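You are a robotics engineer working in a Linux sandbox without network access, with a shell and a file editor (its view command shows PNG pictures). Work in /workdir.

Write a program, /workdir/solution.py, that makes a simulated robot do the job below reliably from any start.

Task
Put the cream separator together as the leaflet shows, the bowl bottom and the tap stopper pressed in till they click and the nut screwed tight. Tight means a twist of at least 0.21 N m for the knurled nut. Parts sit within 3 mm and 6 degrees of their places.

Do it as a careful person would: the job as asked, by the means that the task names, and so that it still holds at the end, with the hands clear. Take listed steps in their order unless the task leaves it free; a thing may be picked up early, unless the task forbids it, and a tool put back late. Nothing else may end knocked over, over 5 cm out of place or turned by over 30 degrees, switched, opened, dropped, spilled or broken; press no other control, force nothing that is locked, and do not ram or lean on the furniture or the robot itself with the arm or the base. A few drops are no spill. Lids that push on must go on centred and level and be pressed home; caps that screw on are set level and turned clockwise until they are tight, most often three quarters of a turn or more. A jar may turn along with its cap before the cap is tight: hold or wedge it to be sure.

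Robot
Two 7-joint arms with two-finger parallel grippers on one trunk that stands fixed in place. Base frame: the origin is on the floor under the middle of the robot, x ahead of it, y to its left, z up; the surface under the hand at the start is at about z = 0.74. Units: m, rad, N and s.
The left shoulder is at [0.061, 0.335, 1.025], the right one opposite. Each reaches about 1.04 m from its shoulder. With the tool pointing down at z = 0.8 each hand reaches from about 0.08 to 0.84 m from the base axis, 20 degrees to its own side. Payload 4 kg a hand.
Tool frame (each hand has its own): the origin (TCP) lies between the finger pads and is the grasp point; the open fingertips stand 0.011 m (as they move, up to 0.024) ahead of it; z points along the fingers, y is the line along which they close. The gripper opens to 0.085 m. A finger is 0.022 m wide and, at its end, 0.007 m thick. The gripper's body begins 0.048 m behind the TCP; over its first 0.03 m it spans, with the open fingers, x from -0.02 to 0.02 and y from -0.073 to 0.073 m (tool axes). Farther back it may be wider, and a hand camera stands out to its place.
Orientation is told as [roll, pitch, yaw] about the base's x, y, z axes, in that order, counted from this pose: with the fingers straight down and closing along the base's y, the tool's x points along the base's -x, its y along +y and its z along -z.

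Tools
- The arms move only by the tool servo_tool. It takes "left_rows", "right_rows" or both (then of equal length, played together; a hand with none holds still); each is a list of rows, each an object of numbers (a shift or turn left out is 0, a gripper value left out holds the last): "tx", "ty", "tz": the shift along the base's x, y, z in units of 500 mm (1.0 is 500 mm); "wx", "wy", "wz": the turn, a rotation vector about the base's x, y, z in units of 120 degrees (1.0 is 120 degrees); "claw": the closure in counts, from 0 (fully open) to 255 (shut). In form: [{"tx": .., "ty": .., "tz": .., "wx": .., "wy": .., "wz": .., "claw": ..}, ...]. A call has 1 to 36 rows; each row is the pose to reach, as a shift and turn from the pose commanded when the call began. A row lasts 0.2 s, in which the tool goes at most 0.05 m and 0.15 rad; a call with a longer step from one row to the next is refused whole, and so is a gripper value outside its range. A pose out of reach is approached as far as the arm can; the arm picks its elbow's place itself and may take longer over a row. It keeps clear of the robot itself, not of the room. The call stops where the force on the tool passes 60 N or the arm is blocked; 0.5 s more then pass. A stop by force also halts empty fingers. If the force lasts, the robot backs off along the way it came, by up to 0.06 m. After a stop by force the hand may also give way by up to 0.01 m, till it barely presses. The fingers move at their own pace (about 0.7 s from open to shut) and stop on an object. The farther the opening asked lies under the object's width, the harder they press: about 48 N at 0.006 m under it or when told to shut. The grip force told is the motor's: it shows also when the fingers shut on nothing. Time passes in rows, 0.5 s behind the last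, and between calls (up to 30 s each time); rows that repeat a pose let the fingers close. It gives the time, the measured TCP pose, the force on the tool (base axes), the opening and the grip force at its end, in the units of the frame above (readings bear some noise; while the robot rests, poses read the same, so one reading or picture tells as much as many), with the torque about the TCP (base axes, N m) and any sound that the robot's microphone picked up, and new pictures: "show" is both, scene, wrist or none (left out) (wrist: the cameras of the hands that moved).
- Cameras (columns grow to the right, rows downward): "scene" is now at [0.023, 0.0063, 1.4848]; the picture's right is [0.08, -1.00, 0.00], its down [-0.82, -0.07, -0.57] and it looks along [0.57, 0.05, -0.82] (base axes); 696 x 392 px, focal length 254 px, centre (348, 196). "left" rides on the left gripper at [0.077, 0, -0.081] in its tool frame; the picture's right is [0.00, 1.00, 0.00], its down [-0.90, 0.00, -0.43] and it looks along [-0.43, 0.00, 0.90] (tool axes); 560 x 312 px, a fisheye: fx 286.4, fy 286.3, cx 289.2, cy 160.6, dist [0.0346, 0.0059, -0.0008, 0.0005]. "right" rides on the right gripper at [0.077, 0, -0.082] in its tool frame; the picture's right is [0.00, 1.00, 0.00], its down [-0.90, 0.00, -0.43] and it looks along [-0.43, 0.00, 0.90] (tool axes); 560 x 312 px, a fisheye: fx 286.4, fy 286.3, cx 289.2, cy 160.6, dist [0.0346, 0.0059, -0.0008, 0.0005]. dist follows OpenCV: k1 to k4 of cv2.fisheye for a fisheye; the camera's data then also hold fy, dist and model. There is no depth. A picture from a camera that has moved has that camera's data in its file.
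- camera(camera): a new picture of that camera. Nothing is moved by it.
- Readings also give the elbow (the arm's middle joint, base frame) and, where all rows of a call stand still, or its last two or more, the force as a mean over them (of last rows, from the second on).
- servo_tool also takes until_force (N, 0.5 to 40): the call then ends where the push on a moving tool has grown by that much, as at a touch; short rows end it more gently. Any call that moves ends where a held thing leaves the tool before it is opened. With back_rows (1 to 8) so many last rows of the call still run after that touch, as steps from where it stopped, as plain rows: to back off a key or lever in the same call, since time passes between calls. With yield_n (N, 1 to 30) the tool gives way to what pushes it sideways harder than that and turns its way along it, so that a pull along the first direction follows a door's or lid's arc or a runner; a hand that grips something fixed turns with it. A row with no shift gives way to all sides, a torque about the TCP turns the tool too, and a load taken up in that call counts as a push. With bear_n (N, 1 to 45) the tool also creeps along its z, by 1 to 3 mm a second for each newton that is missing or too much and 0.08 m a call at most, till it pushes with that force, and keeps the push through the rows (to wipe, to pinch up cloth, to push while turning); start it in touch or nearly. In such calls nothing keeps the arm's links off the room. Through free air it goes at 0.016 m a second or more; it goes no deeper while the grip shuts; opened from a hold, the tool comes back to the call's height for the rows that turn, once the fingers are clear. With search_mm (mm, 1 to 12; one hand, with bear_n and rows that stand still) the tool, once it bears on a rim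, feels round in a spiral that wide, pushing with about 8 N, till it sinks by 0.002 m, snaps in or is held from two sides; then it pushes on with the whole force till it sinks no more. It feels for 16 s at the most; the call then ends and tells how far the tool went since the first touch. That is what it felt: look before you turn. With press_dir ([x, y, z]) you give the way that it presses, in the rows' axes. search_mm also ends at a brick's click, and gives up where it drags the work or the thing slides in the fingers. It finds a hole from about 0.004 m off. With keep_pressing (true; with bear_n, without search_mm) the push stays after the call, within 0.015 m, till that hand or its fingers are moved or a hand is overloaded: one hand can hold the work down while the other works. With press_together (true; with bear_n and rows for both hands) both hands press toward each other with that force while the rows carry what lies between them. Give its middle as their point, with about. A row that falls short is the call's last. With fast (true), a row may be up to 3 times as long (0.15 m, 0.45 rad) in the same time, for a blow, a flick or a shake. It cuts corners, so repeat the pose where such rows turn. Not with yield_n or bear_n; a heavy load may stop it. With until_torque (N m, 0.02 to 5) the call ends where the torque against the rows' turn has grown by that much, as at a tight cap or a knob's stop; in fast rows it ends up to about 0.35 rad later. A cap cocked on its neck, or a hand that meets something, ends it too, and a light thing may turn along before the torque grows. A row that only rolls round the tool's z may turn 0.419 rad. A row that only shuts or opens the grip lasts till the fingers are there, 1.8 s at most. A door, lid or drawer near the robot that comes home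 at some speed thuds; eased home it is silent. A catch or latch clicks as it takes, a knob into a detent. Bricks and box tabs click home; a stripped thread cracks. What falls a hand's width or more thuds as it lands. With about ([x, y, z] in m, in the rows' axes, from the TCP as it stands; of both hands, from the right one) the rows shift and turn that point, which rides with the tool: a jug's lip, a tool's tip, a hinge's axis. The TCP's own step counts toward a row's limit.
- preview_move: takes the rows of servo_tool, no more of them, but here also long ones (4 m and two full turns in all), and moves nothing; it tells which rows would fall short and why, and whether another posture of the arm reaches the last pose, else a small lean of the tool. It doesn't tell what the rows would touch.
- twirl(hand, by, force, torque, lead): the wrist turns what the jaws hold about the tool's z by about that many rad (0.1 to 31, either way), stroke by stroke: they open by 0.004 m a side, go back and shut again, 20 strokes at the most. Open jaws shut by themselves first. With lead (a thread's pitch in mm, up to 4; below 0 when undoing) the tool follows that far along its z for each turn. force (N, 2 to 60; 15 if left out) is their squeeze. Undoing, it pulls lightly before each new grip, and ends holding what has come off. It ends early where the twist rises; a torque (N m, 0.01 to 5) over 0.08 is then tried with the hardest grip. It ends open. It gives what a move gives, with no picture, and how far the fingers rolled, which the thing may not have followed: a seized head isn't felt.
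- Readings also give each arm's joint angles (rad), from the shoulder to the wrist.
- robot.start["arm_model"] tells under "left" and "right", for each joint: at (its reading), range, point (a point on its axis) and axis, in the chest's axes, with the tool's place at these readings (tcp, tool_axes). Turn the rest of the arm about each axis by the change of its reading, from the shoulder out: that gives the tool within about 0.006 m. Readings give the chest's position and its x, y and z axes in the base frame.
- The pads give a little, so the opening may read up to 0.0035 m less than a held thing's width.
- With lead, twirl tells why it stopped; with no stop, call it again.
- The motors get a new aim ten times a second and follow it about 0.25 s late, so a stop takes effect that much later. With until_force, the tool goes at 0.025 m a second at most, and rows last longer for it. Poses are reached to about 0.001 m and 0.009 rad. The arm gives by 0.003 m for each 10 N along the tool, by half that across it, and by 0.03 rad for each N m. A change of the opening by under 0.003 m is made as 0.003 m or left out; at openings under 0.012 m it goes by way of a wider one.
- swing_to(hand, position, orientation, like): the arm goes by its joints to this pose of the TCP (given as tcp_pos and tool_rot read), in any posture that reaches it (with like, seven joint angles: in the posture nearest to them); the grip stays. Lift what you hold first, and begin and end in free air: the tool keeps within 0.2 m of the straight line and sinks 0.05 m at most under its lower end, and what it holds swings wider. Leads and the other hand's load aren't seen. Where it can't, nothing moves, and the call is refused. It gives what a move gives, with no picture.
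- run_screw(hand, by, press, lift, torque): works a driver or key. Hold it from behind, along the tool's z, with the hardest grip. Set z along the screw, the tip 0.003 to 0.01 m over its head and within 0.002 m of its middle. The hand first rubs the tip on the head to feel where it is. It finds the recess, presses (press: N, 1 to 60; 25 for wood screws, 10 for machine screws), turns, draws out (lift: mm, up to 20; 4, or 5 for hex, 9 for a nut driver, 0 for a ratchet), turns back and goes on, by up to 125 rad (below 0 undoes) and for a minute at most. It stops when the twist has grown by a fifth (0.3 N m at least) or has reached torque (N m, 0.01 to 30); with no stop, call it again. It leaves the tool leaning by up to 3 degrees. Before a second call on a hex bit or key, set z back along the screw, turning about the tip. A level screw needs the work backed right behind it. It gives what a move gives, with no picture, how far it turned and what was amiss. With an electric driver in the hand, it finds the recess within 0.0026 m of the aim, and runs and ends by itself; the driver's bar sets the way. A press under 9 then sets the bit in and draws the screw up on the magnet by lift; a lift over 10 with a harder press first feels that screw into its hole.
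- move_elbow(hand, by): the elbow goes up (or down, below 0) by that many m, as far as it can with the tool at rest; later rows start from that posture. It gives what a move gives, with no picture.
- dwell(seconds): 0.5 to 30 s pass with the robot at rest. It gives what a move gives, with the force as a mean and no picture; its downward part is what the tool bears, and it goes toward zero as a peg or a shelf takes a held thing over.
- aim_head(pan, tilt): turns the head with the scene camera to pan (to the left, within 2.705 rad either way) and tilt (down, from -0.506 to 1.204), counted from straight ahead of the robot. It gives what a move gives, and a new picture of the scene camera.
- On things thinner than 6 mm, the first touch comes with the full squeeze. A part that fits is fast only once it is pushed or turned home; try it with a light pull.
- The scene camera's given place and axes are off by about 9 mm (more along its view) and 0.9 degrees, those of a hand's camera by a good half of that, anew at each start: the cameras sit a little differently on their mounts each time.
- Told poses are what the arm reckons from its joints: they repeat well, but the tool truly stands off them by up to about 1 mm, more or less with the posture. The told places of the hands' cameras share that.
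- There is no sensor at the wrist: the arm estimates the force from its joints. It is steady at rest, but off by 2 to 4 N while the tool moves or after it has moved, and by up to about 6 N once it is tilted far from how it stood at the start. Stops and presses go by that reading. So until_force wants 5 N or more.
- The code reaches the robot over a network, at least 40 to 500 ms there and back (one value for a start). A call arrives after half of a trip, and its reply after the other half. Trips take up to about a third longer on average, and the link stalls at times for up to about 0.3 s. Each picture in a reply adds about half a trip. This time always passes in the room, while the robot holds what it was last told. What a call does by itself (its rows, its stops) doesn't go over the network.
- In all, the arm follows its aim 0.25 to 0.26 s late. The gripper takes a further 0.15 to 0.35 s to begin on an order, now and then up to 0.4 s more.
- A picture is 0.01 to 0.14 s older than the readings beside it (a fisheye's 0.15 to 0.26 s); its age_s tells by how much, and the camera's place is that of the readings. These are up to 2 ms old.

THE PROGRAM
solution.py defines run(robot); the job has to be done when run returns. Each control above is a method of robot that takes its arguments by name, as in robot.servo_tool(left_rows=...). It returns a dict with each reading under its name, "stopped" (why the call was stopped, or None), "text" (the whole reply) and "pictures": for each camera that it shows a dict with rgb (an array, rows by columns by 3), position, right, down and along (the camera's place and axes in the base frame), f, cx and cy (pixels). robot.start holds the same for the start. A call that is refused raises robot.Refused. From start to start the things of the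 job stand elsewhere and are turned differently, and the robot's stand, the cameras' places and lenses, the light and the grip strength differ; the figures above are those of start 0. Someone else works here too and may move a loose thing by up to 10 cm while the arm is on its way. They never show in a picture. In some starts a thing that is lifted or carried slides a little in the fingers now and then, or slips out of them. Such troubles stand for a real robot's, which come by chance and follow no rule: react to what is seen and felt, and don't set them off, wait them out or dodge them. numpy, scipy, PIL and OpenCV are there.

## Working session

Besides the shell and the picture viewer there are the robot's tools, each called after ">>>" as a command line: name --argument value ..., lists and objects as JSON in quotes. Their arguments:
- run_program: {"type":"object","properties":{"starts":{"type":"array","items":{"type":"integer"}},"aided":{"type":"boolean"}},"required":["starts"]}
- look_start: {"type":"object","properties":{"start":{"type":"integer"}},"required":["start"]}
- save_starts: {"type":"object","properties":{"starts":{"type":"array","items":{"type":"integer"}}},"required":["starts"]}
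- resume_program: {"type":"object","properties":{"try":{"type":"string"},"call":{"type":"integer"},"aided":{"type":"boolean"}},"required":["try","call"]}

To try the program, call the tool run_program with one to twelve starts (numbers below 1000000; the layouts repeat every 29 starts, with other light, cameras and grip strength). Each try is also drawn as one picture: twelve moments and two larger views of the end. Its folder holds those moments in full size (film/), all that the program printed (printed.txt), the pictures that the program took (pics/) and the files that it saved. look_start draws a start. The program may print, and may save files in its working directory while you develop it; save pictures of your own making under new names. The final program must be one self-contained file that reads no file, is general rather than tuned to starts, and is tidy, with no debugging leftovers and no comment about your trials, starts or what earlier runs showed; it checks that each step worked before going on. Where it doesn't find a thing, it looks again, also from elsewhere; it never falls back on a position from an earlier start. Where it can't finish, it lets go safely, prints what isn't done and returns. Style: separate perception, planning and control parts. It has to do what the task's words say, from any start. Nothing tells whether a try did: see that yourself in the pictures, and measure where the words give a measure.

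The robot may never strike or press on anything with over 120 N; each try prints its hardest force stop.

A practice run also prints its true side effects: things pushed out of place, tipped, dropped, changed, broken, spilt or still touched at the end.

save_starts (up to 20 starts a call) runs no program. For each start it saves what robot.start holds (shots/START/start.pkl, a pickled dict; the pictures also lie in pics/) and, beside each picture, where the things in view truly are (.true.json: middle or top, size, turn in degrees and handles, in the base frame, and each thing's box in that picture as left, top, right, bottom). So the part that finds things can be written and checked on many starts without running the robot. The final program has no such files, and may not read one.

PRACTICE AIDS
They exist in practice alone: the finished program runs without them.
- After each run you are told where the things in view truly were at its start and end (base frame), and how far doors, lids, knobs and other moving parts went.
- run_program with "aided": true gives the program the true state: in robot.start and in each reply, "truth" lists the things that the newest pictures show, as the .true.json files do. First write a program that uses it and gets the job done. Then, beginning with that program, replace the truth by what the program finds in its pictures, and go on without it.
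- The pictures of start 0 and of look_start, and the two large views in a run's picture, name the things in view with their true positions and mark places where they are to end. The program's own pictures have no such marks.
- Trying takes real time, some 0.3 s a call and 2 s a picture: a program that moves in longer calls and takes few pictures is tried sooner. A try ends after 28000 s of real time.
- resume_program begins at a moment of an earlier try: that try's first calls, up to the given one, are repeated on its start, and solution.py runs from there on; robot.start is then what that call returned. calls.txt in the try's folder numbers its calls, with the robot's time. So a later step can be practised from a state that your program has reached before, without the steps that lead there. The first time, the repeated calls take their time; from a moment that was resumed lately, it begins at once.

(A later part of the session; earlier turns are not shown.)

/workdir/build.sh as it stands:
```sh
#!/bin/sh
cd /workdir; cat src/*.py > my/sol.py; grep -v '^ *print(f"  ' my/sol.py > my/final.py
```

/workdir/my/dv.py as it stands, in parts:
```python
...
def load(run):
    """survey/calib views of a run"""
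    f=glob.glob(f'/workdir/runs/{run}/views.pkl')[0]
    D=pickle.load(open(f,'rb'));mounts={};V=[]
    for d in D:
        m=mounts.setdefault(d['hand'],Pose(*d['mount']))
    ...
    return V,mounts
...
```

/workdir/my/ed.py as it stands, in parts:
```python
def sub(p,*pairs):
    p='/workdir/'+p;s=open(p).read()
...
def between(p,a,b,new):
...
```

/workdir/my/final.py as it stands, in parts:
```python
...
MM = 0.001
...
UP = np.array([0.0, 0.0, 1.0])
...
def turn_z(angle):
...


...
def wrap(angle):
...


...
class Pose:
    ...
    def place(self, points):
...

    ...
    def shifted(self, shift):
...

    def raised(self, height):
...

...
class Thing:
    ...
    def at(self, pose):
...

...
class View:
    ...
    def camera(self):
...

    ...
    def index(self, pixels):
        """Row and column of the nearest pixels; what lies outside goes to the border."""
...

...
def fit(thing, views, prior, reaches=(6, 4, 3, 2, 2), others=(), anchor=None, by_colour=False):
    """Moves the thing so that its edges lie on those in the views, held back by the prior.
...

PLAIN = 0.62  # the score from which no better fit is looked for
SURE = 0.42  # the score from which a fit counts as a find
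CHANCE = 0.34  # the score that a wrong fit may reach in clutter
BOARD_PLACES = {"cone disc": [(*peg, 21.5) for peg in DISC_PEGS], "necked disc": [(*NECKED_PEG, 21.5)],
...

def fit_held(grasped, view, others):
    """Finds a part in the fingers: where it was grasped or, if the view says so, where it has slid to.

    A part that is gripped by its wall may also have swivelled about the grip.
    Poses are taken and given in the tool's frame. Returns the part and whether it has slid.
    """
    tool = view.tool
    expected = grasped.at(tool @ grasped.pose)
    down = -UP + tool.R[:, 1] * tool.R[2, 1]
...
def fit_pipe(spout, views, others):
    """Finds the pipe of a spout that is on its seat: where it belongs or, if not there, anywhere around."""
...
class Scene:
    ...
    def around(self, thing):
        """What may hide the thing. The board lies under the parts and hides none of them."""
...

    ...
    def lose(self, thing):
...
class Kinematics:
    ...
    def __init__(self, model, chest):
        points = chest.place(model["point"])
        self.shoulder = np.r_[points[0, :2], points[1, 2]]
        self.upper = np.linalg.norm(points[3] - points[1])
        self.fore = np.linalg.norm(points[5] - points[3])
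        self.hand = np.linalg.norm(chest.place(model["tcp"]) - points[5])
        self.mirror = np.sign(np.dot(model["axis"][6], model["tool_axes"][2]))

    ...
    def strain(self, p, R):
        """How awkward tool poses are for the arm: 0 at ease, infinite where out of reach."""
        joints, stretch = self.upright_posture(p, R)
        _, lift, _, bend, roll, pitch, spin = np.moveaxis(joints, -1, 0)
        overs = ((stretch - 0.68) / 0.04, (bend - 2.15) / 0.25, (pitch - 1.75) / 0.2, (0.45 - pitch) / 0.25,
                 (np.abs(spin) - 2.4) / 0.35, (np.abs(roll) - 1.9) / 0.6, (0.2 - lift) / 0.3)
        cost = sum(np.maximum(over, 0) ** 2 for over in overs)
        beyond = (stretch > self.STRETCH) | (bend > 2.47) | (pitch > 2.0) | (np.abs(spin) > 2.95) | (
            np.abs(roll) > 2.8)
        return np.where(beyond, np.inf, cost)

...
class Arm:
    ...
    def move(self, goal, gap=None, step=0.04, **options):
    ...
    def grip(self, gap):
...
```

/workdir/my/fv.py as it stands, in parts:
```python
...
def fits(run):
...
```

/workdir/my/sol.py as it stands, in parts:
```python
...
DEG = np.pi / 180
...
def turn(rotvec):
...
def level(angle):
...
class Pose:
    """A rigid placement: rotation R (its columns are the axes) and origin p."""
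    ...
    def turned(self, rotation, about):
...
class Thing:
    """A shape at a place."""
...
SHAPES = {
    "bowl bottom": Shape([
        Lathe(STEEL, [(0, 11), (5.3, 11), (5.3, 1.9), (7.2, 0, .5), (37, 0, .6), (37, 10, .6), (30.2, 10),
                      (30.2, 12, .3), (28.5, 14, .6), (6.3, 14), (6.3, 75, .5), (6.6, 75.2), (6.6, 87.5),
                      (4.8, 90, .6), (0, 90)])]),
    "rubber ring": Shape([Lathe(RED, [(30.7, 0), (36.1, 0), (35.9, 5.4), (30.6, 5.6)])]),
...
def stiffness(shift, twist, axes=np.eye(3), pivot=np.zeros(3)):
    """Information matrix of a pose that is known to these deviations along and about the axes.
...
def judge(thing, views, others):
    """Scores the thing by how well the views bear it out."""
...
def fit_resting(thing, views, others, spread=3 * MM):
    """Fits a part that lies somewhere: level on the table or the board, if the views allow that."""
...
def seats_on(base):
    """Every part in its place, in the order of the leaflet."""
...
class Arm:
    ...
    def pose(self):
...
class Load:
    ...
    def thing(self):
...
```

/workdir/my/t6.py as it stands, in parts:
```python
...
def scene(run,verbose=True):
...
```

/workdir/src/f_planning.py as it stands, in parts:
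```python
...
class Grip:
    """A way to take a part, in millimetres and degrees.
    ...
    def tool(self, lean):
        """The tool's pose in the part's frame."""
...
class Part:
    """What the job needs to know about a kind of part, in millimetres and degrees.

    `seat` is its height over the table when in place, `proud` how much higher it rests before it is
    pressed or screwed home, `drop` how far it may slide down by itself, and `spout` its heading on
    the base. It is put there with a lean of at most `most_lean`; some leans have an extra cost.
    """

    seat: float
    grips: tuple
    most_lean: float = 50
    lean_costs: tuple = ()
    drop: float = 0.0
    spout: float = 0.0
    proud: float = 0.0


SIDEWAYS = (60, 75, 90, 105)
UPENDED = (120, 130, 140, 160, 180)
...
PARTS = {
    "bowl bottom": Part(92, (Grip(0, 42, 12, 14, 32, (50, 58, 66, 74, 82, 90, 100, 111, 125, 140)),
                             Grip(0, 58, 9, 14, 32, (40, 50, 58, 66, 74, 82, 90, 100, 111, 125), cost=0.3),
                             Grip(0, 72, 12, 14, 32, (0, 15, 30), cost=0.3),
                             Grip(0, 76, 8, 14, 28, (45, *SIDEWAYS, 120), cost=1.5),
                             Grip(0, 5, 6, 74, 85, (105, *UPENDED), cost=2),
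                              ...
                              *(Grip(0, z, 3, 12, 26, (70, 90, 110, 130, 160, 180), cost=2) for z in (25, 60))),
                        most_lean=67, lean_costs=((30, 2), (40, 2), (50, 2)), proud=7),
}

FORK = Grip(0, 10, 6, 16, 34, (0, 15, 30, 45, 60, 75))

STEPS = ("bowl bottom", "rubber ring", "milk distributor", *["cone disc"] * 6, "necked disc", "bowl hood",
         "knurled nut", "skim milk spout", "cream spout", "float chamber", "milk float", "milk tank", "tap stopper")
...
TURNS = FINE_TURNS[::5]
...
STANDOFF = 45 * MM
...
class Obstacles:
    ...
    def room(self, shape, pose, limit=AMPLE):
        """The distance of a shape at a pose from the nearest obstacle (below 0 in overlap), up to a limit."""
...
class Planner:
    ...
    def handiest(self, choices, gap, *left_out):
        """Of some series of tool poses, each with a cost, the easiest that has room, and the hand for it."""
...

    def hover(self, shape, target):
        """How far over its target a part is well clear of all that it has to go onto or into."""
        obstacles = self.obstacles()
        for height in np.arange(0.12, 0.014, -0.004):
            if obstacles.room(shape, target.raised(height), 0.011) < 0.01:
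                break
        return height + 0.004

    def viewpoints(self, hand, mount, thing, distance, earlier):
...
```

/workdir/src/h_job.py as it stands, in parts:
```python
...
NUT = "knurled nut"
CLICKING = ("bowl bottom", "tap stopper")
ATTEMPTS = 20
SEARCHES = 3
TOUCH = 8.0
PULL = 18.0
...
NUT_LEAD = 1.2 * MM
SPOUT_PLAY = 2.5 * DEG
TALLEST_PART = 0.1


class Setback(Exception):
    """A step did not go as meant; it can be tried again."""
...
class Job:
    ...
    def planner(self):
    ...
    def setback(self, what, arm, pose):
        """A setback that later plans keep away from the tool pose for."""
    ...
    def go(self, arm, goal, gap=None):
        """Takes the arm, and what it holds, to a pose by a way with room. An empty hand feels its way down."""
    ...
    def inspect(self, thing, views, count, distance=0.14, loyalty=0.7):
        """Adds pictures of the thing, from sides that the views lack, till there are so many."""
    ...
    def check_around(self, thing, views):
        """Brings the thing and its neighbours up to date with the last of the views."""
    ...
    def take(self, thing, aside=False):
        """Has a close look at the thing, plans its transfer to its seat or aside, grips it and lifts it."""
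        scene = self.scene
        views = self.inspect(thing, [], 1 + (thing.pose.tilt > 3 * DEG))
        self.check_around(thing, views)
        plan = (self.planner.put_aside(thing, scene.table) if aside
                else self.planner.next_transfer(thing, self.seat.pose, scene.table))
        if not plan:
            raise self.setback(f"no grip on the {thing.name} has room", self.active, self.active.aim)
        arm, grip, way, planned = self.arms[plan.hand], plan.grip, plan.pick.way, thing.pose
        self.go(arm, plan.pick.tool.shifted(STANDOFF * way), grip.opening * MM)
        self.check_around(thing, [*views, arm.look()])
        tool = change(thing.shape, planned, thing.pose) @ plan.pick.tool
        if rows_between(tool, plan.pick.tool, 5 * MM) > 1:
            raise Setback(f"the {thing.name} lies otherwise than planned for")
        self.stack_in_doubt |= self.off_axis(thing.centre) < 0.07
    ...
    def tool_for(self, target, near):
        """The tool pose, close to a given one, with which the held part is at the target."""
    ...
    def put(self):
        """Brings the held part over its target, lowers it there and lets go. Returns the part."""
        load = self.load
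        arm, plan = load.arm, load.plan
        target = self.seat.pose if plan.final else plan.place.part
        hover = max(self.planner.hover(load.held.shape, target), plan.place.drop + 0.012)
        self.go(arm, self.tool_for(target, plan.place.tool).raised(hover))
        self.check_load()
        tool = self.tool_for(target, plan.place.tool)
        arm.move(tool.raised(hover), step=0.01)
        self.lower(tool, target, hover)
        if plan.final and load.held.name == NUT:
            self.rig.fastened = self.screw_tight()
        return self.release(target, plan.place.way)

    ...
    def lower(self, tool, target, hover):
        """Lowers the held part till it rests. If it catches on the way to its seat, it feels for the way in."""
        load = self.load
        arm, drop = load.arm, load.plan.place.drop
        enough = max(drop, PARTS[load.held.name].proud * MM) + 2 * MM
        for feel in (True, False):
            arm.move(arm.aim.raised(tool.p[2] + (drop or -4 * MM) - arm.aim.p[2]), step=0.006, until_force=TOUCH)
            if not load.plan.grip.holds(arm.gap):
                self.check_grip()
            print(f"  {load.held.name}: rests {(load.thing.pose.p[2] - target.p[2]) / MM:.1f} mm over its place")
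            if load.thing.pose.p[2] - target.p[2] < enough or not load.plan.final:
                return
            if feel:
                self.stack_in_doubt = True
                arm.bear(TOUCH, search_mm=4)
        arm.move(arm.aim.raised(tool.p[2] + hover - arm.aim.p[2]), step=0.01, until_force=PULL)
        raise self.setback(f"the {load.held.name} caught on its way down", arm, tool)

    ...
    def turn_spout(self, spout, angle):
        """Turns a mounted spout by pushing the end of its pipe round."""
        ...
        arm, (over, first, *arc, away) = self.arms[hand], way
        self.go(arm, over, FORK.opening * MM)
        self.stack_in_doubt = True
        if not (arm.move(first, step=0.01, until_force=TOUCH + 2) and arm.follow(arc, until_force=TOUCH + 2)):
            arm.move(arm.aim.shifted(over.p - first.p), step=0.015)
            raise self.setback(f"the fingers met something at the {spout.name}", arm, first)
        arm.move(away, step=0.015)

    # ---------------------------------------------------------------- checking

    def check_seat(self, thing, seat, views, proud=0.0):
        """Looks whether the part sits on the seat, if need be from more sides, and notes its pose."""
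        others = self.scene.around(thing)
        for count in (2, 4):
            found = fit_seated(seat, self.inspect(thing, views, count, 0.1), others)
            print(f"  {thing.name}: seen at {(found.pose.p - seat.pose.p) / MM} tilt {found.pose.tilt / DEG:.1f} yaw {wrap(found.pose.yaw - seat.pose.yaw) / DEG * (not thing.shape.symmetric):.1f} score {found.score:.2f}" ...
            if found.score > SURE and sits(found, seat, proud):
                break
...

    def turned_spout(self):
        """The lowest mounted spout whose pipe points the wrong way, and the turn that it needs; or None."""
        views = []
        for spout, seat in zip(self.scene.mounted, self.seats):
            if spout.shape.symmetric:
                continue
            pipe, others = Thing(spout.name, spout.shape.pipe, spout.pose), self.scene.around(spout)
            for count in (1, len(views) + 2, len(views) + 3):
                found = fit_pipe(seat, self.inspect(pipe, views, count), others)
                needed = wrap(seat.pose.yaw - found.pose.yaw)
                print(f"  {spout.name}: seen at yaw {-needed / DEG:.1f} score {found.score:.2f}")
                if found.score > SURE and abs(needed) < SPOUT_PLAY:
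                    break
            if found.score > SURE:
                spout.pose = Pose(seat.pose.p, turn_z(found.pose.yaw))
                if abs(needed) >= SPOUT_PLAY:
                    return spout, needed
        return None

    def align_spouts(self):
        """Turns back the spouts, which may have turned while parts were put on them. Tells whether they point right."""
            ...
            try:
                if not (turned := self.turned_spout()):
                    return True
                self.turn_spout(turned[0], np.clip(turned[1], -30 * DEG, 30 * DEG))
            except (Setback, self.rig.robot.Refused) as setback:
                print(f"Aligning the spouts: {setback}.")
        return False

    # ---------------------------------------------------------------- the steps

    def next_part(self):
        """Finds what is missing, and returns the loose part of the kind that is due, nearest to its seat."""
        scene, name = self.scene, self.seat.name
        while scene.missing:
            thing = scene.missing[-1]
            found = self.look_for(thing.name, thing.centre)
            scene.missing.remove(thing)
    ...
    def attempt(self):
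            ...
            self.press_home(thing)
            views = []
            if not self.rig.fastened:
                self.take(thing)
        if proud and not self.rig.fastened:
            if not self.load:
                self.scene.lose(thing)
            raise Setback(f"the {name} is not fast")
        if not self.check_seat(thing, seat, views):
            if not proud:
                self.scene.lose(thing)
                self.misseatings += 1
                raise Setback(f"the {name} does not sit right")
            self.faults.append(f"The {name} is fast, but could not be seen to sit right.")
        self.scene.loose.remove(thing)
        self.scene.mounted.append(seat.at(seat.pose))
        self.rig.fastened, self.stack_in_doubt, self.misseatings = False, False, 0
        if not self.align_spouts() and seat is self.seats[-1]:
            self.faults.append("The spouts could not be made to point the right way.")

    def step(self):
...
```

```bash
cd /workdir/my && export OMP_NUM_THREADS=1 OPENBLAS_NUM_THREADS=1 && cat > t27.py <<'E'
# seat fits and rest fits against truth
from dv import *
import collections
np.set_printoptions(precision=1,suppress=True)
S=collections.defaultdict(list);R=collections.defaultdict(list)
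for f in sorted(glob.glob('/workdir/runs/02[079]*/fits.pkl')):
    F,M=pickle.load(open(f,'rb'));I={x[1]['n']:x[1] for x in F if x[0]=='view'};run=f.split('/')[-2]
    for x in F:
        if x[0] in('seat','plan'):
            t=Thing(x[2][0],SHAPES[x[2][0]],Pose(x[2][1],x[2][2]),x[2][3]);n=max(k for k in I if k<=x[1][-1])
            T=[y for y in I[n]['truth'] or [] if y['name']==t.name]
            if not T: 
                if x[0]=='plan': R[t.name].append((t.score,-1,-1,run,n))
                continue
            c=t.centre if t.shape.symmetric else t.centre
            y=min(T,key=lambda y:np.linalg.norm(np.array(y['centre'])-c));e=(c-np.array(y['centre']))*1000
            if x[0]=='seat':
                if t.score>0.42 and np.linalg.norm(t.pose.p-x[3][1])<5e-3: S[t.name].append(np.r_[np.hypot(*e[:2]),np.hypot(*(t.pose.p-x[3][1])[:2])*1000,np.hypot(*(c-Thing('',t.shape,Pose(x[3][1],x[3][2])).centre)[:2])*1000])
            else: R[t.name].append((t.score,np.linalg.norm(e),abs(t.pose.tilt/DEG-(y.get('tilt') or 0)),run,n))
for k,v in S.items(): v=np.array(v);print(f'{k:18}',len(v),'err',np.percentile(v[:,0],[50,90,100]),'origin off',np.percentile(v[:,1],[50,90,100]),'centre off',np.percentile(v[:,2],[50,90,100]))
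for k,v in R.items():
    s=np.array([x[0] for x in v]);print(f'{k:18}',len(v),(100*np.percentile(s,[0,5,25,50])).round(),[f'{x[3][4:]}@{x[4]} s{x[0]:.2f} e{x[1]:.1f} t{x[2]:.0f}' for x in v if x[0]<0.47 or x[1]>3 or x[2]>5][:7])
E
python t27.py
```

```text
bowl bottom        56 err [0.4 0.7 1.6] origin off [0.2 0.6 0.8] centre off [0.2 0.5 0.8]
rubber ring        36 err [0.5 1.  1.4] origin off [0.8 3.1 4.2] centre off [0.8 3.1 4.4]
cone disc          169 err [0.5 1.  1.9] origin off [0.6 1.1 1.8] centre off [0.6 1.1 1.8]
necked disc        28 err [0.5 0.7 0.8] origin off [0.5 1.2 1.4] centre off [0.5 1.1 1.3]
bowl hood          28 err [0.5 0.9 1.8] origin off [0.5 0.7 1. ] centre off [0.4 0.7 0.9]
skim milk spout    51 err [0.5 1.1 1.6] origin off [0.6 1.  1.4] centre off [0.8 1.8 6. ]
cream spout        48 err [10.2 10.7 11. ] origin off [0.6 1.1 1.6] centre off [0.7 1.4 1.5]
float chamber      58 err [0.7 3.1 5.1] origin off [1.2 3.7 4.2] centre off [1.2 3.9 5. ]
milk float         34 err [0.6 1.1 1.4] origin off [0.6 0.8 1.4] centre off [0.5 0.9 1.1]
milk tank          32 err [0.5 1.  1.4] origin off [0.4 1.4 2.7] centre off [0.4 1.6 2.5]
milk distributor   25 err [0.6 0.8 0.9] origin off [0.7 1.1 1.2] centre off [0.6 0.8 1. ]
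bowl bottom        39 [33. 42. 48. 53.] ['start11@78 s0.43 e1.0 t0', 'start28@78 s0.45 e1.1 t1', 'start6@78 s0.44 e1.1 t0', 'start9@78 s0.33 e0.9 t0', 'start9@78 s0.33 e0.9 t0', 'start2032@78 s0.47 e1.5 t0', 'start2032@78 s0.47 e1.5 t0']
rubber ring        55 [41. 59. 67. 72.] ['start27@120 s0.41 e4.6 t7']
milk distributor   28 [61. 66. 70. 75.] []
cone disc          169 [34. 54. 68. 73.] ['start9@320 s0.43 e0.2 t0', 'start2042@351 s0.34 e5.1 t19', 'start2046@237 s0.45 e0.6 t0']
necked disc        28 [69. 69. 72. 73.] []
bowl hood          30 [53. 59. 63. 67.] []
knurled nut        39 [33. 44. 62. 78.] ['start25@409 s0.33 e-1.0 t-1', 'start2032@416 s0.44 e-1.0 t-1', 'start2049@412 s0.41 e-1.0 t-1']
skim milk spout    33 [81. 82. 85. 86.] []
cream spout        33 [76. 79. 82. 83.] ['start15@489 s0.85 e10.5 t0', 'start16@608 s0.84 e10.1 t0', 'start20@419 s0.84 e10.2 t0', 'start21@479 s0.88 e10.1 t0', 'start22@424 s0.84 e10.3 t0', 'start23@417 s0.86 e10.2 t0', 'start24@482 s0.83 e10.1 t0']
float chamber      32 [61. 68. 75. 78.] []
milk float         55 [60. 63. 70. 73.] ['start21@534 s0.71 e9.1 t176', 'start21@534 s0.71 e9.1 t176', 'start24@723 s0.73 e9.7 t173', 'start24@723 s0.73 e9.7 t173', 'start24@763 s0.69 e9.4 t172', 'start24@763 s0.69 e9.4 t172', 'start24@802 s0.77 e7.8 t170']
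milk tank          42 [49. 58. 65. 68.] []
tap stopper        80 [44. 61. 74. 77.] ['start22@623 s0.44 e-1.0 t-1']
```

```bash
cd /workdir/my && export OMP_NUM_THREADS=1 OPENBLAS_NUM_THREADS=1 && cat > t28.py <<'E'
# where the tank is at the end, from the last stopper views
from fv import *
np.set_printoptions(precision=1,suppress=True)
for d in sorted(glob.glob('/workdir/runs/02[79]*')):
    run=d.split('/')[-1];F,view,I=fits(run);st=pickle.load(open(d+'/state00.pkl','rb'));base=unp=Pose(st['fix'][0][1],st['fix'][0][2]);seats=seats_on(base)
    ns=[ns for k,ns,t in F if k=='seat' and t.name=='tap stopper'][-1];V=[view(n) for n in ns]
    T=[y for y in I[ns[-1]]['truth'] if y['name']=='milk tank'][0];tr=(np.array(T['centre'])-base.p)[:2]*1000
    flat=stiffness((2*MM,2*MM,0.3*MM),(0.003,0.003,0.1));o=''
    for s,oth in((seats[-1],[seats[-2]]),(seats[-2],[seats[-1]])):
        f=judge(fit(s,V,flat,(9,6,4,3,2,2),oth),V,oth);o+=f' | {(f.pose.p-s.pose.p)*1000} s{f.score:.2f}'
    print(run,len(V),tr,o)
E
python t28.py; cat > t29.py <<'E'
from fv import *
np.set_printoptions(precision=1,suppress=True)
def tipped(thing,views,others):
    starts=[thing.pose.turned(turn(level(side*DEG)*tilt*DEG),thing.centre) for tilt in(15,30) for side in range(0,360,60)]
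    return max((fit_resting(fit(thing.at(p),views,stiffness(6*MM,.15),(12,8,6),others),views,others) for p in starts),key=lambda t:t.score)
for run,n in(('029_start2042',351),('027_start27',120),('027_start9',78),('027_start9',320),('029_start2046',237),('027_start25',409),('029_start2049',412),('029_start2032',416),('027_start6',78),('027_start11',78)):
    F,view,I=fits(run);raw,_=pickle.load(open(f'/workdir/runs/{run}/fits.pkl','rb'));x=[x for x in raw if x[0]=='plan' and x[1][0]>=n][0]
    U=lambda d:Thing(d[0],SHAPES[d[0]],Pose(d[1],d[2]),d[3]);t=U(x[2]);oth=[U(d) for d in x[3] if np.linalg.norm(d[1]-t.pose.p)>1e-6 and d[0]!='board' and np.linalg.norm(d[1]-t.pose.p)<.3]
    ns=[ns for k,ns,u in F if k=='rest' and ns[-1]==n][0];nx=min(k for k in I if k>n)
    for V in([view(k) for k in ns],[view(k) for k in[*ns,nx]]):
        t0=time.time();r=tipped(t,V,oth);a=fit_resting(t,V,oth)
        print(run,t.name,len(V),f'was s{a.score:.2f} t{a.pose.tilt/DEG:.0f}',a.centre*1000,f'now s{r.score:.2f} t{r.pose.tilt/DEG:.0f}',r.centre*1000,f'{time.time()-t0:.1f}s')
E
python t29.py
```

```text
027_start10 2 [0.3 0.2]  | [-0.2  0.2  0. ] s0.68 | [ 0.  0. -0.] s0.50
027_start11 2 [0.6 0.4]  | [ 0.3  0.2 -0. ] s0.76 | [ 0.7  0.1 -0. ] s0.71
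027_start25 2 [ 0.4 -0.2]  | [ 0.3  0.2 -0.1] s0.73 | [ 0.5  0.5 -0.1] s0.67
027_start26 2 [ 0.2 -0.3]  | [-0.4  0.1 -0.1] s0.73 | [ 0.5  0.3 -0. ] s0.55
027_start27 2 [-0.1 -0.1]  | [ 0.   0.  -0.1] s0.78 | [ 0.7  0.3 -0. ] s0.67
027_start28 2 [ 0.1 -0.1]  | [ 0.2  0.6 -0.1] s0.78 | [ 1.   0.7 -0.1] s0.65
027_start6 2 [-0.2  0.5]  | [ 0.2  0.  -0. ] s0.72 | [ 0.7 -0.1  0. ] s0.56
027_start9 2 [-0.7 -1.8]  | [-1.  -1.8  0. ] s0.78 | [-0.5 -1.8  0. ] s0.69
029_start2031 2 [-0.2 -0.3]  | [ 0.1  0.4 -0. ] s0.84 | [ 1. -0. -0.] s0.60
029_start2032 2 [-0.   0.3]  | [ 0.4 -0.1 -0. ] s0.72 | [0.9 0.2 0. ] s0.59
029_start2034 2 [-0.1  0.3]  | [-0.1  0.7 -0.1] s0.77 | [ 0.6  0.8 -0. ] s0.66
029_start2037 2 [ 0.5 -0.1]  | [ 0.1 -0.1 -0. ] s0.80 | [ 0.3 -0.3 -0.2] s0.61
029_start2042 2 [-0.2  0.1]  | [ 0.1  0.4 -0.1] s0.70 | [ 1.3  0.1 -0. ] s0.50
029_start2043 2 [0.2 0.3]  | [ 0.4 -0.2 -0.1] s0.68 | [ 0.5 -0.1 -0.1] s0.61
029_start2044 2 [-2.   0.6]  | [-1.7  0.9 -0.1] s0.83 | [-1.3  1.  -0. ] s0.68
029_start2045 2 [0.5 0.1]  | [ 0.  -0.1 -0.1] s0.74 | [ 0.8 -0.4 -0. ] s0.53
029_start2046 2 [ 1.3 -0.3]  | [ 0.9 -0.3 -0. ] s0.81 | [1.3 0.  0. ] s0.67
029_start2047 2 [-2.4  3.3]  | [-1.6  2.8 -0.1] s0.79 | [-1.3  2.4 -0.1] s0.62
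029_start2048 2 [ 0.5 -0.3]  | [-0.2 -0.8 -0.1] s0.75 | [ 0.2 -0.4 -0.1] s0.62
029_start2049 2 [ 0. -1.]  | [ 0.1 -0.3 -0.1] s0.76 | [ 0.6  0.  -0. ] s0.65
029_start2042 cone disc 2 was s0.38 t17 [ 580.2 -352.7  771.5] now s0.62 t29 [ 576.6 -351.8  770.5] 0.5s
029_start2042 cone disc 3 was s0.38 t16 [ 580.5 -352.7  771.8] now s0.61 t34 [ 576.6 -351.9  770.1] 0.7s
027_start27 rubber ring 1 was s0.51 t9 [ 515.5 -352.3  765. ] now s0.70 t5 [ 510.7 -353.7  758. ] 0.3s
027_start27 rubber ring 2 was s0.79 t0 [ 512.5 -354.2  762.6] now s0.79 t0 [ 512.5 -354.2  762.6] 0.6s
027_start9 bowl bottom 2 was s0.34 t118 [ 649.5 -130.6  766.2] now s0.35 t118 [ 649.5 -130.6  766.2] 0.7s
027_start9 bowl bottom 3 was s0.38 t118 [ 649.4 -130.8  766.5] now s0.39 t118 [ 649.4 -130.8  766.5] 1.1s
027_start9 cone disc 1 was s0.43 t0 [ 515.9 -271.9  769.9] now s0.44 t0 [ 515.9 -271.9  769.9] 0.3s
027_start9 cone disc 2 was s0.44 t0 [ 515.8 -272.   769.9] now s0.45 t0 [ 515.8 -272.   769.9] 0.7s
029_start2046 cone disc 1 was s0.45 t0 [ 483.  -194.4  769.9] now s0.45 t0 [ 483.  -194.4  769.9] 0.3s
029_start2046 cone disc 2 was s0.42 t0 [ 482.8 -194.5  769.9] now s0.43 t0 [ 482.8 -194.5  769.9] 0.6s
027_start25 knurled nut 1 was s0.33 t0 [420.6  50.1 746.5] now s0.37 t7 [420.5  49.8 749.5] 0.4s
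027_start25 knurled nut 2 was s0.54 t0 [420.7  50.2 746.5] now s0.54 t0 [420.7  50.1 746.5] 0.7s
029_start2049 knurled nut 1 was s0.41 t0 [391.5  40.3 746.5] now s0.41 t0 [391.5  40.3 746.5] 0.4s
029_start2049 knurled nut 2 was s0.83 t0 [391.7  40.3 746.5] now s0.84 t0 [391.7  40.3 746.5] 0.7s
029_start2032 knurled nut 1 was s0.44 t0 [403.8   3.  746.5] now s0.31 t24 [399.1   0.4 741.3] 0.4s
029_start2032 knurled nut 2 was s0.67 t0 [403.6   2.9 746.5] now s0.67 t0 [403.6   2.9 746.5] 0.9s
027_start6 bowl bottom 2 was s0.44 t111 [ 490.7 -127.2  761.1] now s0.46 t111 [ 490.5 -127.2  761.1] 0.8s
027_start6 bowl bottom 3 was s0.46 t112 [ 490.7 -127.6  761.7] now s0.47 t111 [ 490.7 -127.5  761.7] 1.3s
027_start11 bowl bottom 2 was s0.44 t118 [ 571.9 -123.8  766.2] now s0.43 t118 [ 571.9 -123.8  766.2] 0.8s
027_start11 bowl bottom 3 was s0.47 t118 [ 572.  -123.8  766.4] now s0.47 t118 [ 572.2 -123.7  766.5] 1.7s
```

```bash
cd /workdir && python - <<'E'
import sys;sys.path.insert(0,'my')
from ed import *
sub('src/e_kinematics.py','''        overs = ((stretch - 0.68) / 0.04, (bend - 2.15) / 0.25, (pitch - 1.75) / 0.2, (0.45 - pitch) / 0.25,
                 (np.abs(spin) - 2.4) / 0.35, (np.abs(roll) - 1.9) / 0.6, (0.2 - lift) / 0.3)
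''','''        from_chest = p - self.hand * R[..., 2] - self.chest
        from_trunk = np.linalg.norm(np.maximum(from_chest, (-np.inf, -np.inf, 0)), axis=-1)
        overs = ((stretch - 0.68) / 0.04, (bend - 2.15) / 0.25, (pitch - 1.75) / 0.2, (0.45 - pitch) / 0.25,
                 (np.abs(spin) - 2.4) / 0.35, (np.abs(roll) - 1.9) / 0.6, (0.2 - lift) / 0.3,
                 (0.33 - from_trunk) / 0.045)
''','''        beyond = (stretch > self.STRETCH) | (bend > 2.47) | (pitch > 2.0) | (np.abs(spin) > 2.95) | (
            np.abs(roll) > 2.8)
''','''        beyond = ((stretch > self.STRETCH) | (bend > 2.47) | (pitch > 2.0) | (np.abs(spin) > 2.95)
                  | (np.abs(roll) > 2.8) | (from_trunk < 0.25))
''','''        self.shoulder = np.r_[points[0, :2], points[1, 2]]
''','''        self.chest, self.shoulder = chest.p, np.r_[points[0, :2], points[1, 2]]
''')
sub('src/d_tracking.py','''PLAIN = 0.62  # the score from which no better fit is looked for
''','''PLAIN = 0.62  # the score from which no better fit is looked for
FAIR = 0.48  # the score from which a part is gripped without a second look
''','''def fit_held(''','''def fit_tipped(thing, views, others):
    """Fits a part that is where it was, but may have been tipped there."""
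    fits = [fit_resting(thing, views, others)]
    for tilt, side in itertools.product((15, 30), range(0, 360, 60)):
        start = thing.at(thing.pose.turned(turn(level(side * DEG) * tilt * DEG), thing.centre))
        fits.append(fit_resting(fit(start, views, stiffness(6 * MM, 0.15), (12, 8, 6), others), views, others))
    return max(fits, key=lambda found: found.score + 0.1 * (found is fits[0]))


def fit_upright(thing, views, others):
    """Finds a part that stands upright at the height of its seat, but may be off to a side."""
    prior = stiffness((2 * MM, 2 * MM, 0.3 * MM), (0.003, 0.003, 0.1))
    return judge(fit(thing, views, prior, (9, 6, 4, 3, 2, 2), others), views, others)


def fit_held(''')
sub('src/f_planning.py','''    the base. It is put there with a lean of at most `most_lean`; some leans have an extra cost.
''','''    the base. It is put there with a lean of at most `most_lean`; some leans have an extra cost. From
    `lookout` over its place on, nothing hides it from the hand's camera.
''','''    proud: float = 0.0

''','''    proud: float = 0.0
    lookout: float = 0.0

''','''lean_costs=((30, 2), (40, 2), (50, 2)), proud=7),''','''lean_costs=((30, 2), (40, 2), (50, 2)), proud=7, lookout=90),''',
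'''    def hover(self, shape, target):
        """How far over its target a part is well clear of all that it has to go onto or into."""
        obstacles = self.obstacles()
        for height in np.arange(0.12, 0.014, -0.004):
            if obstacles.room(shape, target.raised(height), 0.011) < 0.01:
                break
        return height + 0.004
''','''    def shift_by_knob(self, stopper, shift):
        """A hand and its poses for shifting the stopper with what it is fast in: over it, at it, shifted, and away."""
        choices = []
        for spin, lean in itertools.product(TURNS[::2], KNOB.leans):
            first = stopper.pose @ spin @ KNOB.tool(lean)
            last = first.shifted(shift)
            choices.append((0.02 * lean, [first.raised(STANDOFF), first, last, last.raised(STANDOFF)]))
        return self.handiest(choices, KNOB.opening * MM, stopper)

    def hover(self, hand, thing, target, tool):
        """How far over its target a part is clear of all that it goes onto or into and, if the arm can, in view."""
        obstacles = self.obstacles()
        for height in np.arange(0.12, 0.014, -0.004):
            if obstacles.room(thing.shape, target.raised(height), 0.011) < 0.01:
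                break
        higher = np.arange(PARTS[thing.name].lookout * MM, height, -0.01)
        reached = [rise for rise in higher if np.isfinite(self.kinematics[hand].strain(tool.p + rise * UP, tool.R))]
        return max([height + 0.004, *reached])
''','''FORK = Grip(0, 10, 6, 16, 34, (0, 15, 30, 45, 60, 75))
''','''FORK = Grip(0, 10, 6, 16, 34, (0, 15, 30, 45, 60, 75))
KNOB = Grip(0, 96, 8, 25.5, 40, (-45, -30, -15, 0, 15, 30, 45))
''','0.02 * lean, [first.raised','0.02 * abs(lean), [first.raised')
sub('src/h_job.py','''        self.check_around(thing, views)
        plan =''','''        self.check_around(thing, views)
        if thing.score < FAIR:
            thing.pose = fit_tipped(thing, self.inspect(thing, views, len(views) + 1), scene.around(thing)).pose
        plan =''','''        hover = max(self.planner.hover(load.held.shape, target), plan.place.drop + 0.012)
        self.go(arm, self.tool_for(target, plan.place.tool).raised(hover))
''','''        tool = self.tool_for(target, plan.place.tool)
        hover = max(self.planner.hover(arm.hand, load.held, target, tool), plan.place.drop + 0.012)
        self.go(arm, tool.raised(hover))
''','''        """Lowers the held part till it rests. If it catches on the way to its seat, it feels for the way in."""
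''','''        """Lowers the held part till it rests.

        If it catches on the way to its seat, it feels for the way in, unless that would drag loose parts along.
        """
''','''        for feel in (True, False):
''','''        for feel in (False,) if load.held.name in ON_LOOSE_PARTS else (True, False):
''','''            if feel:
                self.stack_in_doubt = True
''','''            self.stack_in_doubt = True
            if feel:
''','''CLICKING = ("bowl bottom", "tap stopper")
''','''CLICKING = ("bowl bottom", "tap stopper")
ON_LOOSE_PARTS = STEPS[STEPS.index("cream spout"):]
''','''SPOUT_PLAY = 2.5 * DEG
''','''SPOUT_PLAY = 2.5 * DEG
TANK_PLAY = 1.3 * MM
''','''    # ---------------------------------------------------------------- checking
''','''    def shift_tank(self, stopper, shift):
        """Shifts the tank, and the loose parts under it as far as they follow, by the knob of its stopper."""
        hand, way = self.planner.shift_by_knob(stopper, shift)
        if not hand:
            raise Setback(f"the knob of the {stopper.name} is out of reach")
        arm, (over, first, last, away) = self.arms[hand], way
        self.go(arm, over, KNOB.opening * MM)
        if not arm.move(first, step=0.01, until_force=TOUCH + 2):
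            arm.move(over, step=0.015)
            raise self.setback(f"the fingers met something at the {stopper.name}", arm, first)
        arm.grip(KNOB.closed)
        arm.move(last, step=MM, until_force=PULL)
        arm.grip(KNOB.opening * MM)
        arm.move(away, step=0.015)

    # ---------------------------------------------------------------- checking
''','''        if not self.check_seat(thing, seat, views):
            if not proud:
                self.scene.lose(thing)
                self.misseatings += 1
                raise Setback(f"the {name} does not sit right")
            self.faults.append(f"The {name} is fast, but could not be seen to sit right.")
        self.scene.loose.remove(thing)
        self.scene.mounted.append(seat.at(seat.pose))
        self.rig.fastened, self.stack_in_doubt, self.misseatings = False, False, 0
        if not self.align_spouts() and seat is self.seats[-1]:
            self.faults.append("The spouts could not be made to point the right way.")
''','''        if not (seated := self.check_seat(thing, seat, views)) and not proud:
            self.scene.lose(thing)
            self.misseatings += 1
            raise Setback(f"the {name} does not sit right")
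        self.scene.loose.remove(thing)
        self.count_as_mounted(seat, seated)

    def count_as_mounted(self, seat, seated):
        """Adds the part to the stack and trues the stack up. Notes what is amiss and cannot be mended."""
        self.scene.mounted.append(top := seat.at(seat.pose))
        self.rig.fastened, self.stack_in_doubt, self.misseatings = False, False, 0
        if not self.true_up() and seat is self.seats[-1]:
            self.faults.append("The spouts and the tank could not be seen to stand true.")
        if not seated and not self.check_seat(top, seat, []):
            self.faults.append(f"The {top.name} is fast, but could not be seen to sit right.")
''')
between('src/h_job.py','''    def turned_spout(self):''','''    # ---------------------------------------------------------------- the steps''','''    def mend_spouts(self):
        """Turns back the lowest mounted spout whose pipe points the wrong way. Tells whether there was one."""
        views = []
        for spout, seat in zip(self.scene.mounted, self.seats):
            if spout.shape.symmetric:
                continue
            pipe, others = Thing(spout.name, spout.shape.pipe, spout.pose), self.scene.around(spout)
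            for count in (1, len(views) + 2, len(views) + 3):
                found = fit_pipe(seat, self.inspect(pipe, views, count), others)
                needed = wrap(seat.pose.yaw - found.pose.yaw)
                print(f"  {spout.name}: seen at yaw {-needed / DEG:.1f} score {found.score:.2f}")
                if found.score > SURE and abs(needed) < SPOUT_PLAY:
                    break
            if found.score > SURE:
                spout.pose = Pose(seat.pose.p, turn_z(found.pose.yaw))
                if abs(needed) >= SPOUT_PLAY:
                    self.turn_spout(spout, np.clip(needed, -30 * DEG, 30 * DEG))
                    return True
        return False

    def mend_tank(self):
        """Once the stopper is in, brings the tank back onto the axis if it is off. Tells whether it was."""
        if len(self.scene.mounted) < len(STEPS):
            return False
        stopper, seat = self.scene.mounted[-1], self.seats[-1]
        found = fit_upright(seat, self.inspect(stopper, [], 2, 0.1), self.scene.around(stopper))
        shift = (seat.pose.p - found.pose.p) * (1, 1, 0)
        print(f"  tank: seen at {-shift / MM} score {found.score:.2f}")
        if found.score < SURE or np.linalg.norm(shift) < TANK_PLAY:
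            return False
        stopper.pose = seat.pose.shifted(-shift)
        self.shift_tank(stopper, shift)
        return True

    def true_up(self):
        """Mends what has turned or shifted while parts were put on it. Tells whether all stands true in the end."""
        for _ in range(6):
            amiss = False
            for mend in (self.mend_tank, self.mend_spouts):
                try:
                    amiss |= mend()
                except (Setback, self.rig.robot.Refused) as setback:
                    print(f"Truing the stack: {setback}.")
                    amiss = True
            if not amiss:
                return True
        return False

''')
E
cat my/ed.py; ./build.sh; awk 'length>120{print FILENAME":"FNR": "length}' my/final.py; grep -n -A3 "def true_up" my/final.py; grep -n -B3 "the steps" my/final.py; cat my/t18.py
```

```text
def sub(p,*pairs):
    p='/workdir/'+p;s=open(p).read()
    for a,b in zip(pairs[::2],pairs[1::2]):
        assert s.count(a)==1,(p,a,s.count(a));s=s.replace(a,b)
    open(p,'w').write(s)
def between(p,a,b,new):
    p='/workdir/'+p;s=open(p).read();i=s.index(a);j=s.index(b,i) if b else len(s)
    open(p,'w').write(s[:i]+new+s[j:])
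2447:    def true_up(self):
2448-        """Mends what has turned or shifted while parts were put on it. Tells whether all stands true in the end."""
2449-        for _ in range(6):
2450-            amiss = False
2458-                return True
2459-        return False
2460-
2461:    # ---------------------------------------------------------------- the steps
# offline planning of whole job from saved scenes (surveys or runs), incl. look-ahead
from t11 import *
import devrun
class A: pass
def job_of(sc):
    j=Job.__new__(Job);K=kin();j.arms={h:A() for h in K}
    for h in K: j.arms[h].kinematics=K[h]
    j.scene=sc;j.seats=seats_on(sc.base.pose);j.shunned=[];j.reachable=[];return j
def scene_of(run):
    f=f'/workdir/runs/{run}/state00.pkl'
    return devrun.load_scene(pickle.load(open(f,'rb'))) if os.path.exists(f) else getscene(run)
import os
def plan(run):
    sc=scene_of(run);j=job_of(sc);out=run;T0=time.process_time()
    for st in j.seats:
        nm=st.name;o=''
        if not [t for t in sc.loose if t.name==nm]: out+=f' | {nm} MISSING';sc.mounted.append(st);continue
        t0=time.process_time();odd=False
        for k in range(5):
            th=j.next_part();oth=j.in_the_way(th);P=j.planner
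            tr=P.put_aside(oth,sc.table) if oth else P.next_transfer(th,st.pose,sc.table)
            if oth: o+=f' ASIDE {oth.name}';th=oth
            if not tr: o+=' NONE';break
            o+=' '+desc(tr)+(' rim' if nm=='milk tank' and tr.grip.radius else '')+(' face' if tr.grip.roll else '');odd|=tr.cost>3.5 or nm in('milk tank',NUT) and ' l0 ' not in desc(tr)
            side=1 if tr.hand=='left' else -1
            if P.route(tr.hand,Pose((0.47,0.5*side,TABLE+0.4),tool_axes(0,15*DEG)),tr.pick.tool.shifted(tr.pick.way*STANDOFF),tr.grip.opening*MM) is None: o+=' NOWAYIN'
            held=th.at(tr.pick.tool.inverse()@tr.pick.part);sc.loose.remove(th);P=j.planner
            hov=max(P.hover(th.shape,tr.place.part),tr.place.drop+0.012)
            if P.route(tr.hand,tr.pick.tool.shifted(tr.pick.way*STANDOFF),tr.place.tool.raised(hov),tr.grip.width*MM,held) is None: o+=' NOROUTE'
            th.pose=tr.place.part
            if not tr.final and th.name!='tap stopper' and th.pose.tilt<60*DEG: th.pose=Pose([*th.pose.p[:2],TABLE],turn_z(th.pose.yaw))
            sc.loose.append(th)
            if tr.final:break
        sc.loose.remove(th);sc.mounted.append(st);dt=time.process_time()-t0
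        if dt>10: o+=f' {dt:.0f}s'
        if odd or re.search(r'[A-Z*]|rim|\ds',o): out+=f' | {nm.split()[-1][:4]}'+o
    print(out,f'[{time.process_time()-T0:.0f}s]',flush=True)
import re
if __name__=='__main__':
    import multiprocessing as mp
    cv2.setNumThreads(1)
    with mp.Pool(2) as p:p.map(plan,sys.argv[1:],1)
```

```bash
cd /workdir; ls; ls my src; wc -l src/*.py my/final.py; cat build.sh; cat my/t18.py
```

```text
build.sh
my
pics
runs
shots
solution.py
src
start0
my:
M.npy
__pycache__
a.png
b.png
b29.py
ba.pkl
ba.py
base0.py
bias.py
c.png
cam.py
dbg.py
devrun.py
dv.py
ed.py
fallback_028.py
final.py
fv.py
hd.py
l1
lg.py
lib0.py
lib1.py
mont.py
p2.py
prof
prof.py
refine.py
resume.txt
scenes
sm.py
sol.py
src_v1
src_v2
src_v3
src_v4
survey_dev.py
t1.py
t10.py
t11.py
t12.py
t13.py
t14.py
t15.py
t16.py
t17.py
t18.py
t19.py
t2.py
t20.py
t21.py
t22.py
t23.py
t24.py
t25.py
t26.py
t27.py
t28.py
t29.py
t3.py
t4.py
t5.py
t6.log
t6.py
t7.py
t8.py
t9.log
t9.py
tomo.py
truth.py
tt.py
ver.py
wrapper.py

src:
a_geometry.py
b_shapes.py
c_camera.py
d_search.py
d_tracking.py
e_kinematics.py
f_planning.py
g_control.py
h_job.py
   349 src/a_geometry.py
   114 src/b_shapes.py
   286 src/c_camera.py
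   260 src/d_search.py
   197 src/d_tracking.py
   121 src/e_kinematics.py
   535 src/f_planning.py
   118 src/g_control.py
   626 src/h_job.py
  2598 my/final.py
  5204 total
#!/bin/sh
cd /workdir; cat src/*.py > my/sol.py; grep -v '^ *print(f"  ' my/sol.py > my/final.py
# offline planning of whole job from saved scenes (surveys or runs), incl. look-ahead
from t11 import *
import devrun
class A: pass
def job_of(sc):
    j=Job.__new__(Job);K=kin();j.arms={h:A() for h in K}
    for h in K: j.arms[h].kinematics=K[h]
    j.scene=sc;j.seats=seats_on(sc.base.pose);j.shunned=[];j.reachable=[];return j
def scene_of(run):
    f=f'/workdir/runs/{run}/state00.pkl'
    return devrun.load_scene(pickle.load(open(f,'rb'))) if os.path.exists(f) else getscene(run)
import os
def plan(run):
    sc=scene_of(run);j=job_of(sc);out=run;T0=time.process_time()
    for st in j.seats:
        nm=st.name;o=''
        if not [t for t in sc.loose if t.name==nm]: out+=f' | {nm} MISSING';sc.mounted.append(st);continue
        t0=time.process_time();odd=False
        for k in range(5):
            th=j.next_part();oth=j.in_the_way(th);P=j.planner
            tr=P.put_aside(oth,sc.table) if oth else P.next_transfer(th,st.pose,sc.table)
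            if oth: o+=f' ASIDE {oth.name}';th=oth
            if not tr: o+=' NONE';break
            o+=' '+desc(tr)+(' rim' if nm=='milk tank' and tr.grip.radius else '')+(' face' if tr.grip.roll else '');odd|=tr.cost>3.5 or nm in('milk tank',NUT) and ' l0 ' not in desc(tr)
            side=1 if tr.hand=='left' else -1
            if P.route(tr.hand,Pose((0.47,0.5*side,TABLE+0.4),tool_axes(0,15*DEG)),tr.pick.tool.shifted(tr.pick.way*STANDOFF),tr.grip.opening*MM) is None: o+=' NOWAYIN'
            held=th.at(tr.pick.tool.inverse()@tr.pick.part);sc.loose.remove(th);P=j.planner
            hov=max(P.hover(th.shape,tr.place.part),tr.place.drop+0.012)
            if P.route(tr.hand,tr.pick.tool.shifted(tr.pick.way*STANDOFF),tr.place.tool.raised(hov),tr.grip.width*MM,held) is None: o+=' NOROUTE'
            th.pose=tr.place.part
            if not tr.final and th.name!='tap stopper' and th.pose.tilt<60*DEG: th.pose=Pose([*th.pose.p[:2],TABLE],turn_z(th.pose.yaw))
            sc.loose.append(th)
            if tr.final:break
        sc.loose.remove(th);sc.mounted.append(st);dt=time.process_time()-t0
        if dt>10: o+=f' {dt:.0f}s'
        if odd or re.search(r'[A-Z*]|rim|\ds',o): out+=f' | {nm.split()[-1][:4]}'+o
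    print(out,f'[{time.process_time()-T0:.0f}s]',flush=True)
import re
if __name__=='__main__':
    import multiprocessing as mp
    cv2.setNumThreads(1)
    with mp.Pool(2) as p:p.map(plan,sys.argv[1:],1)
```

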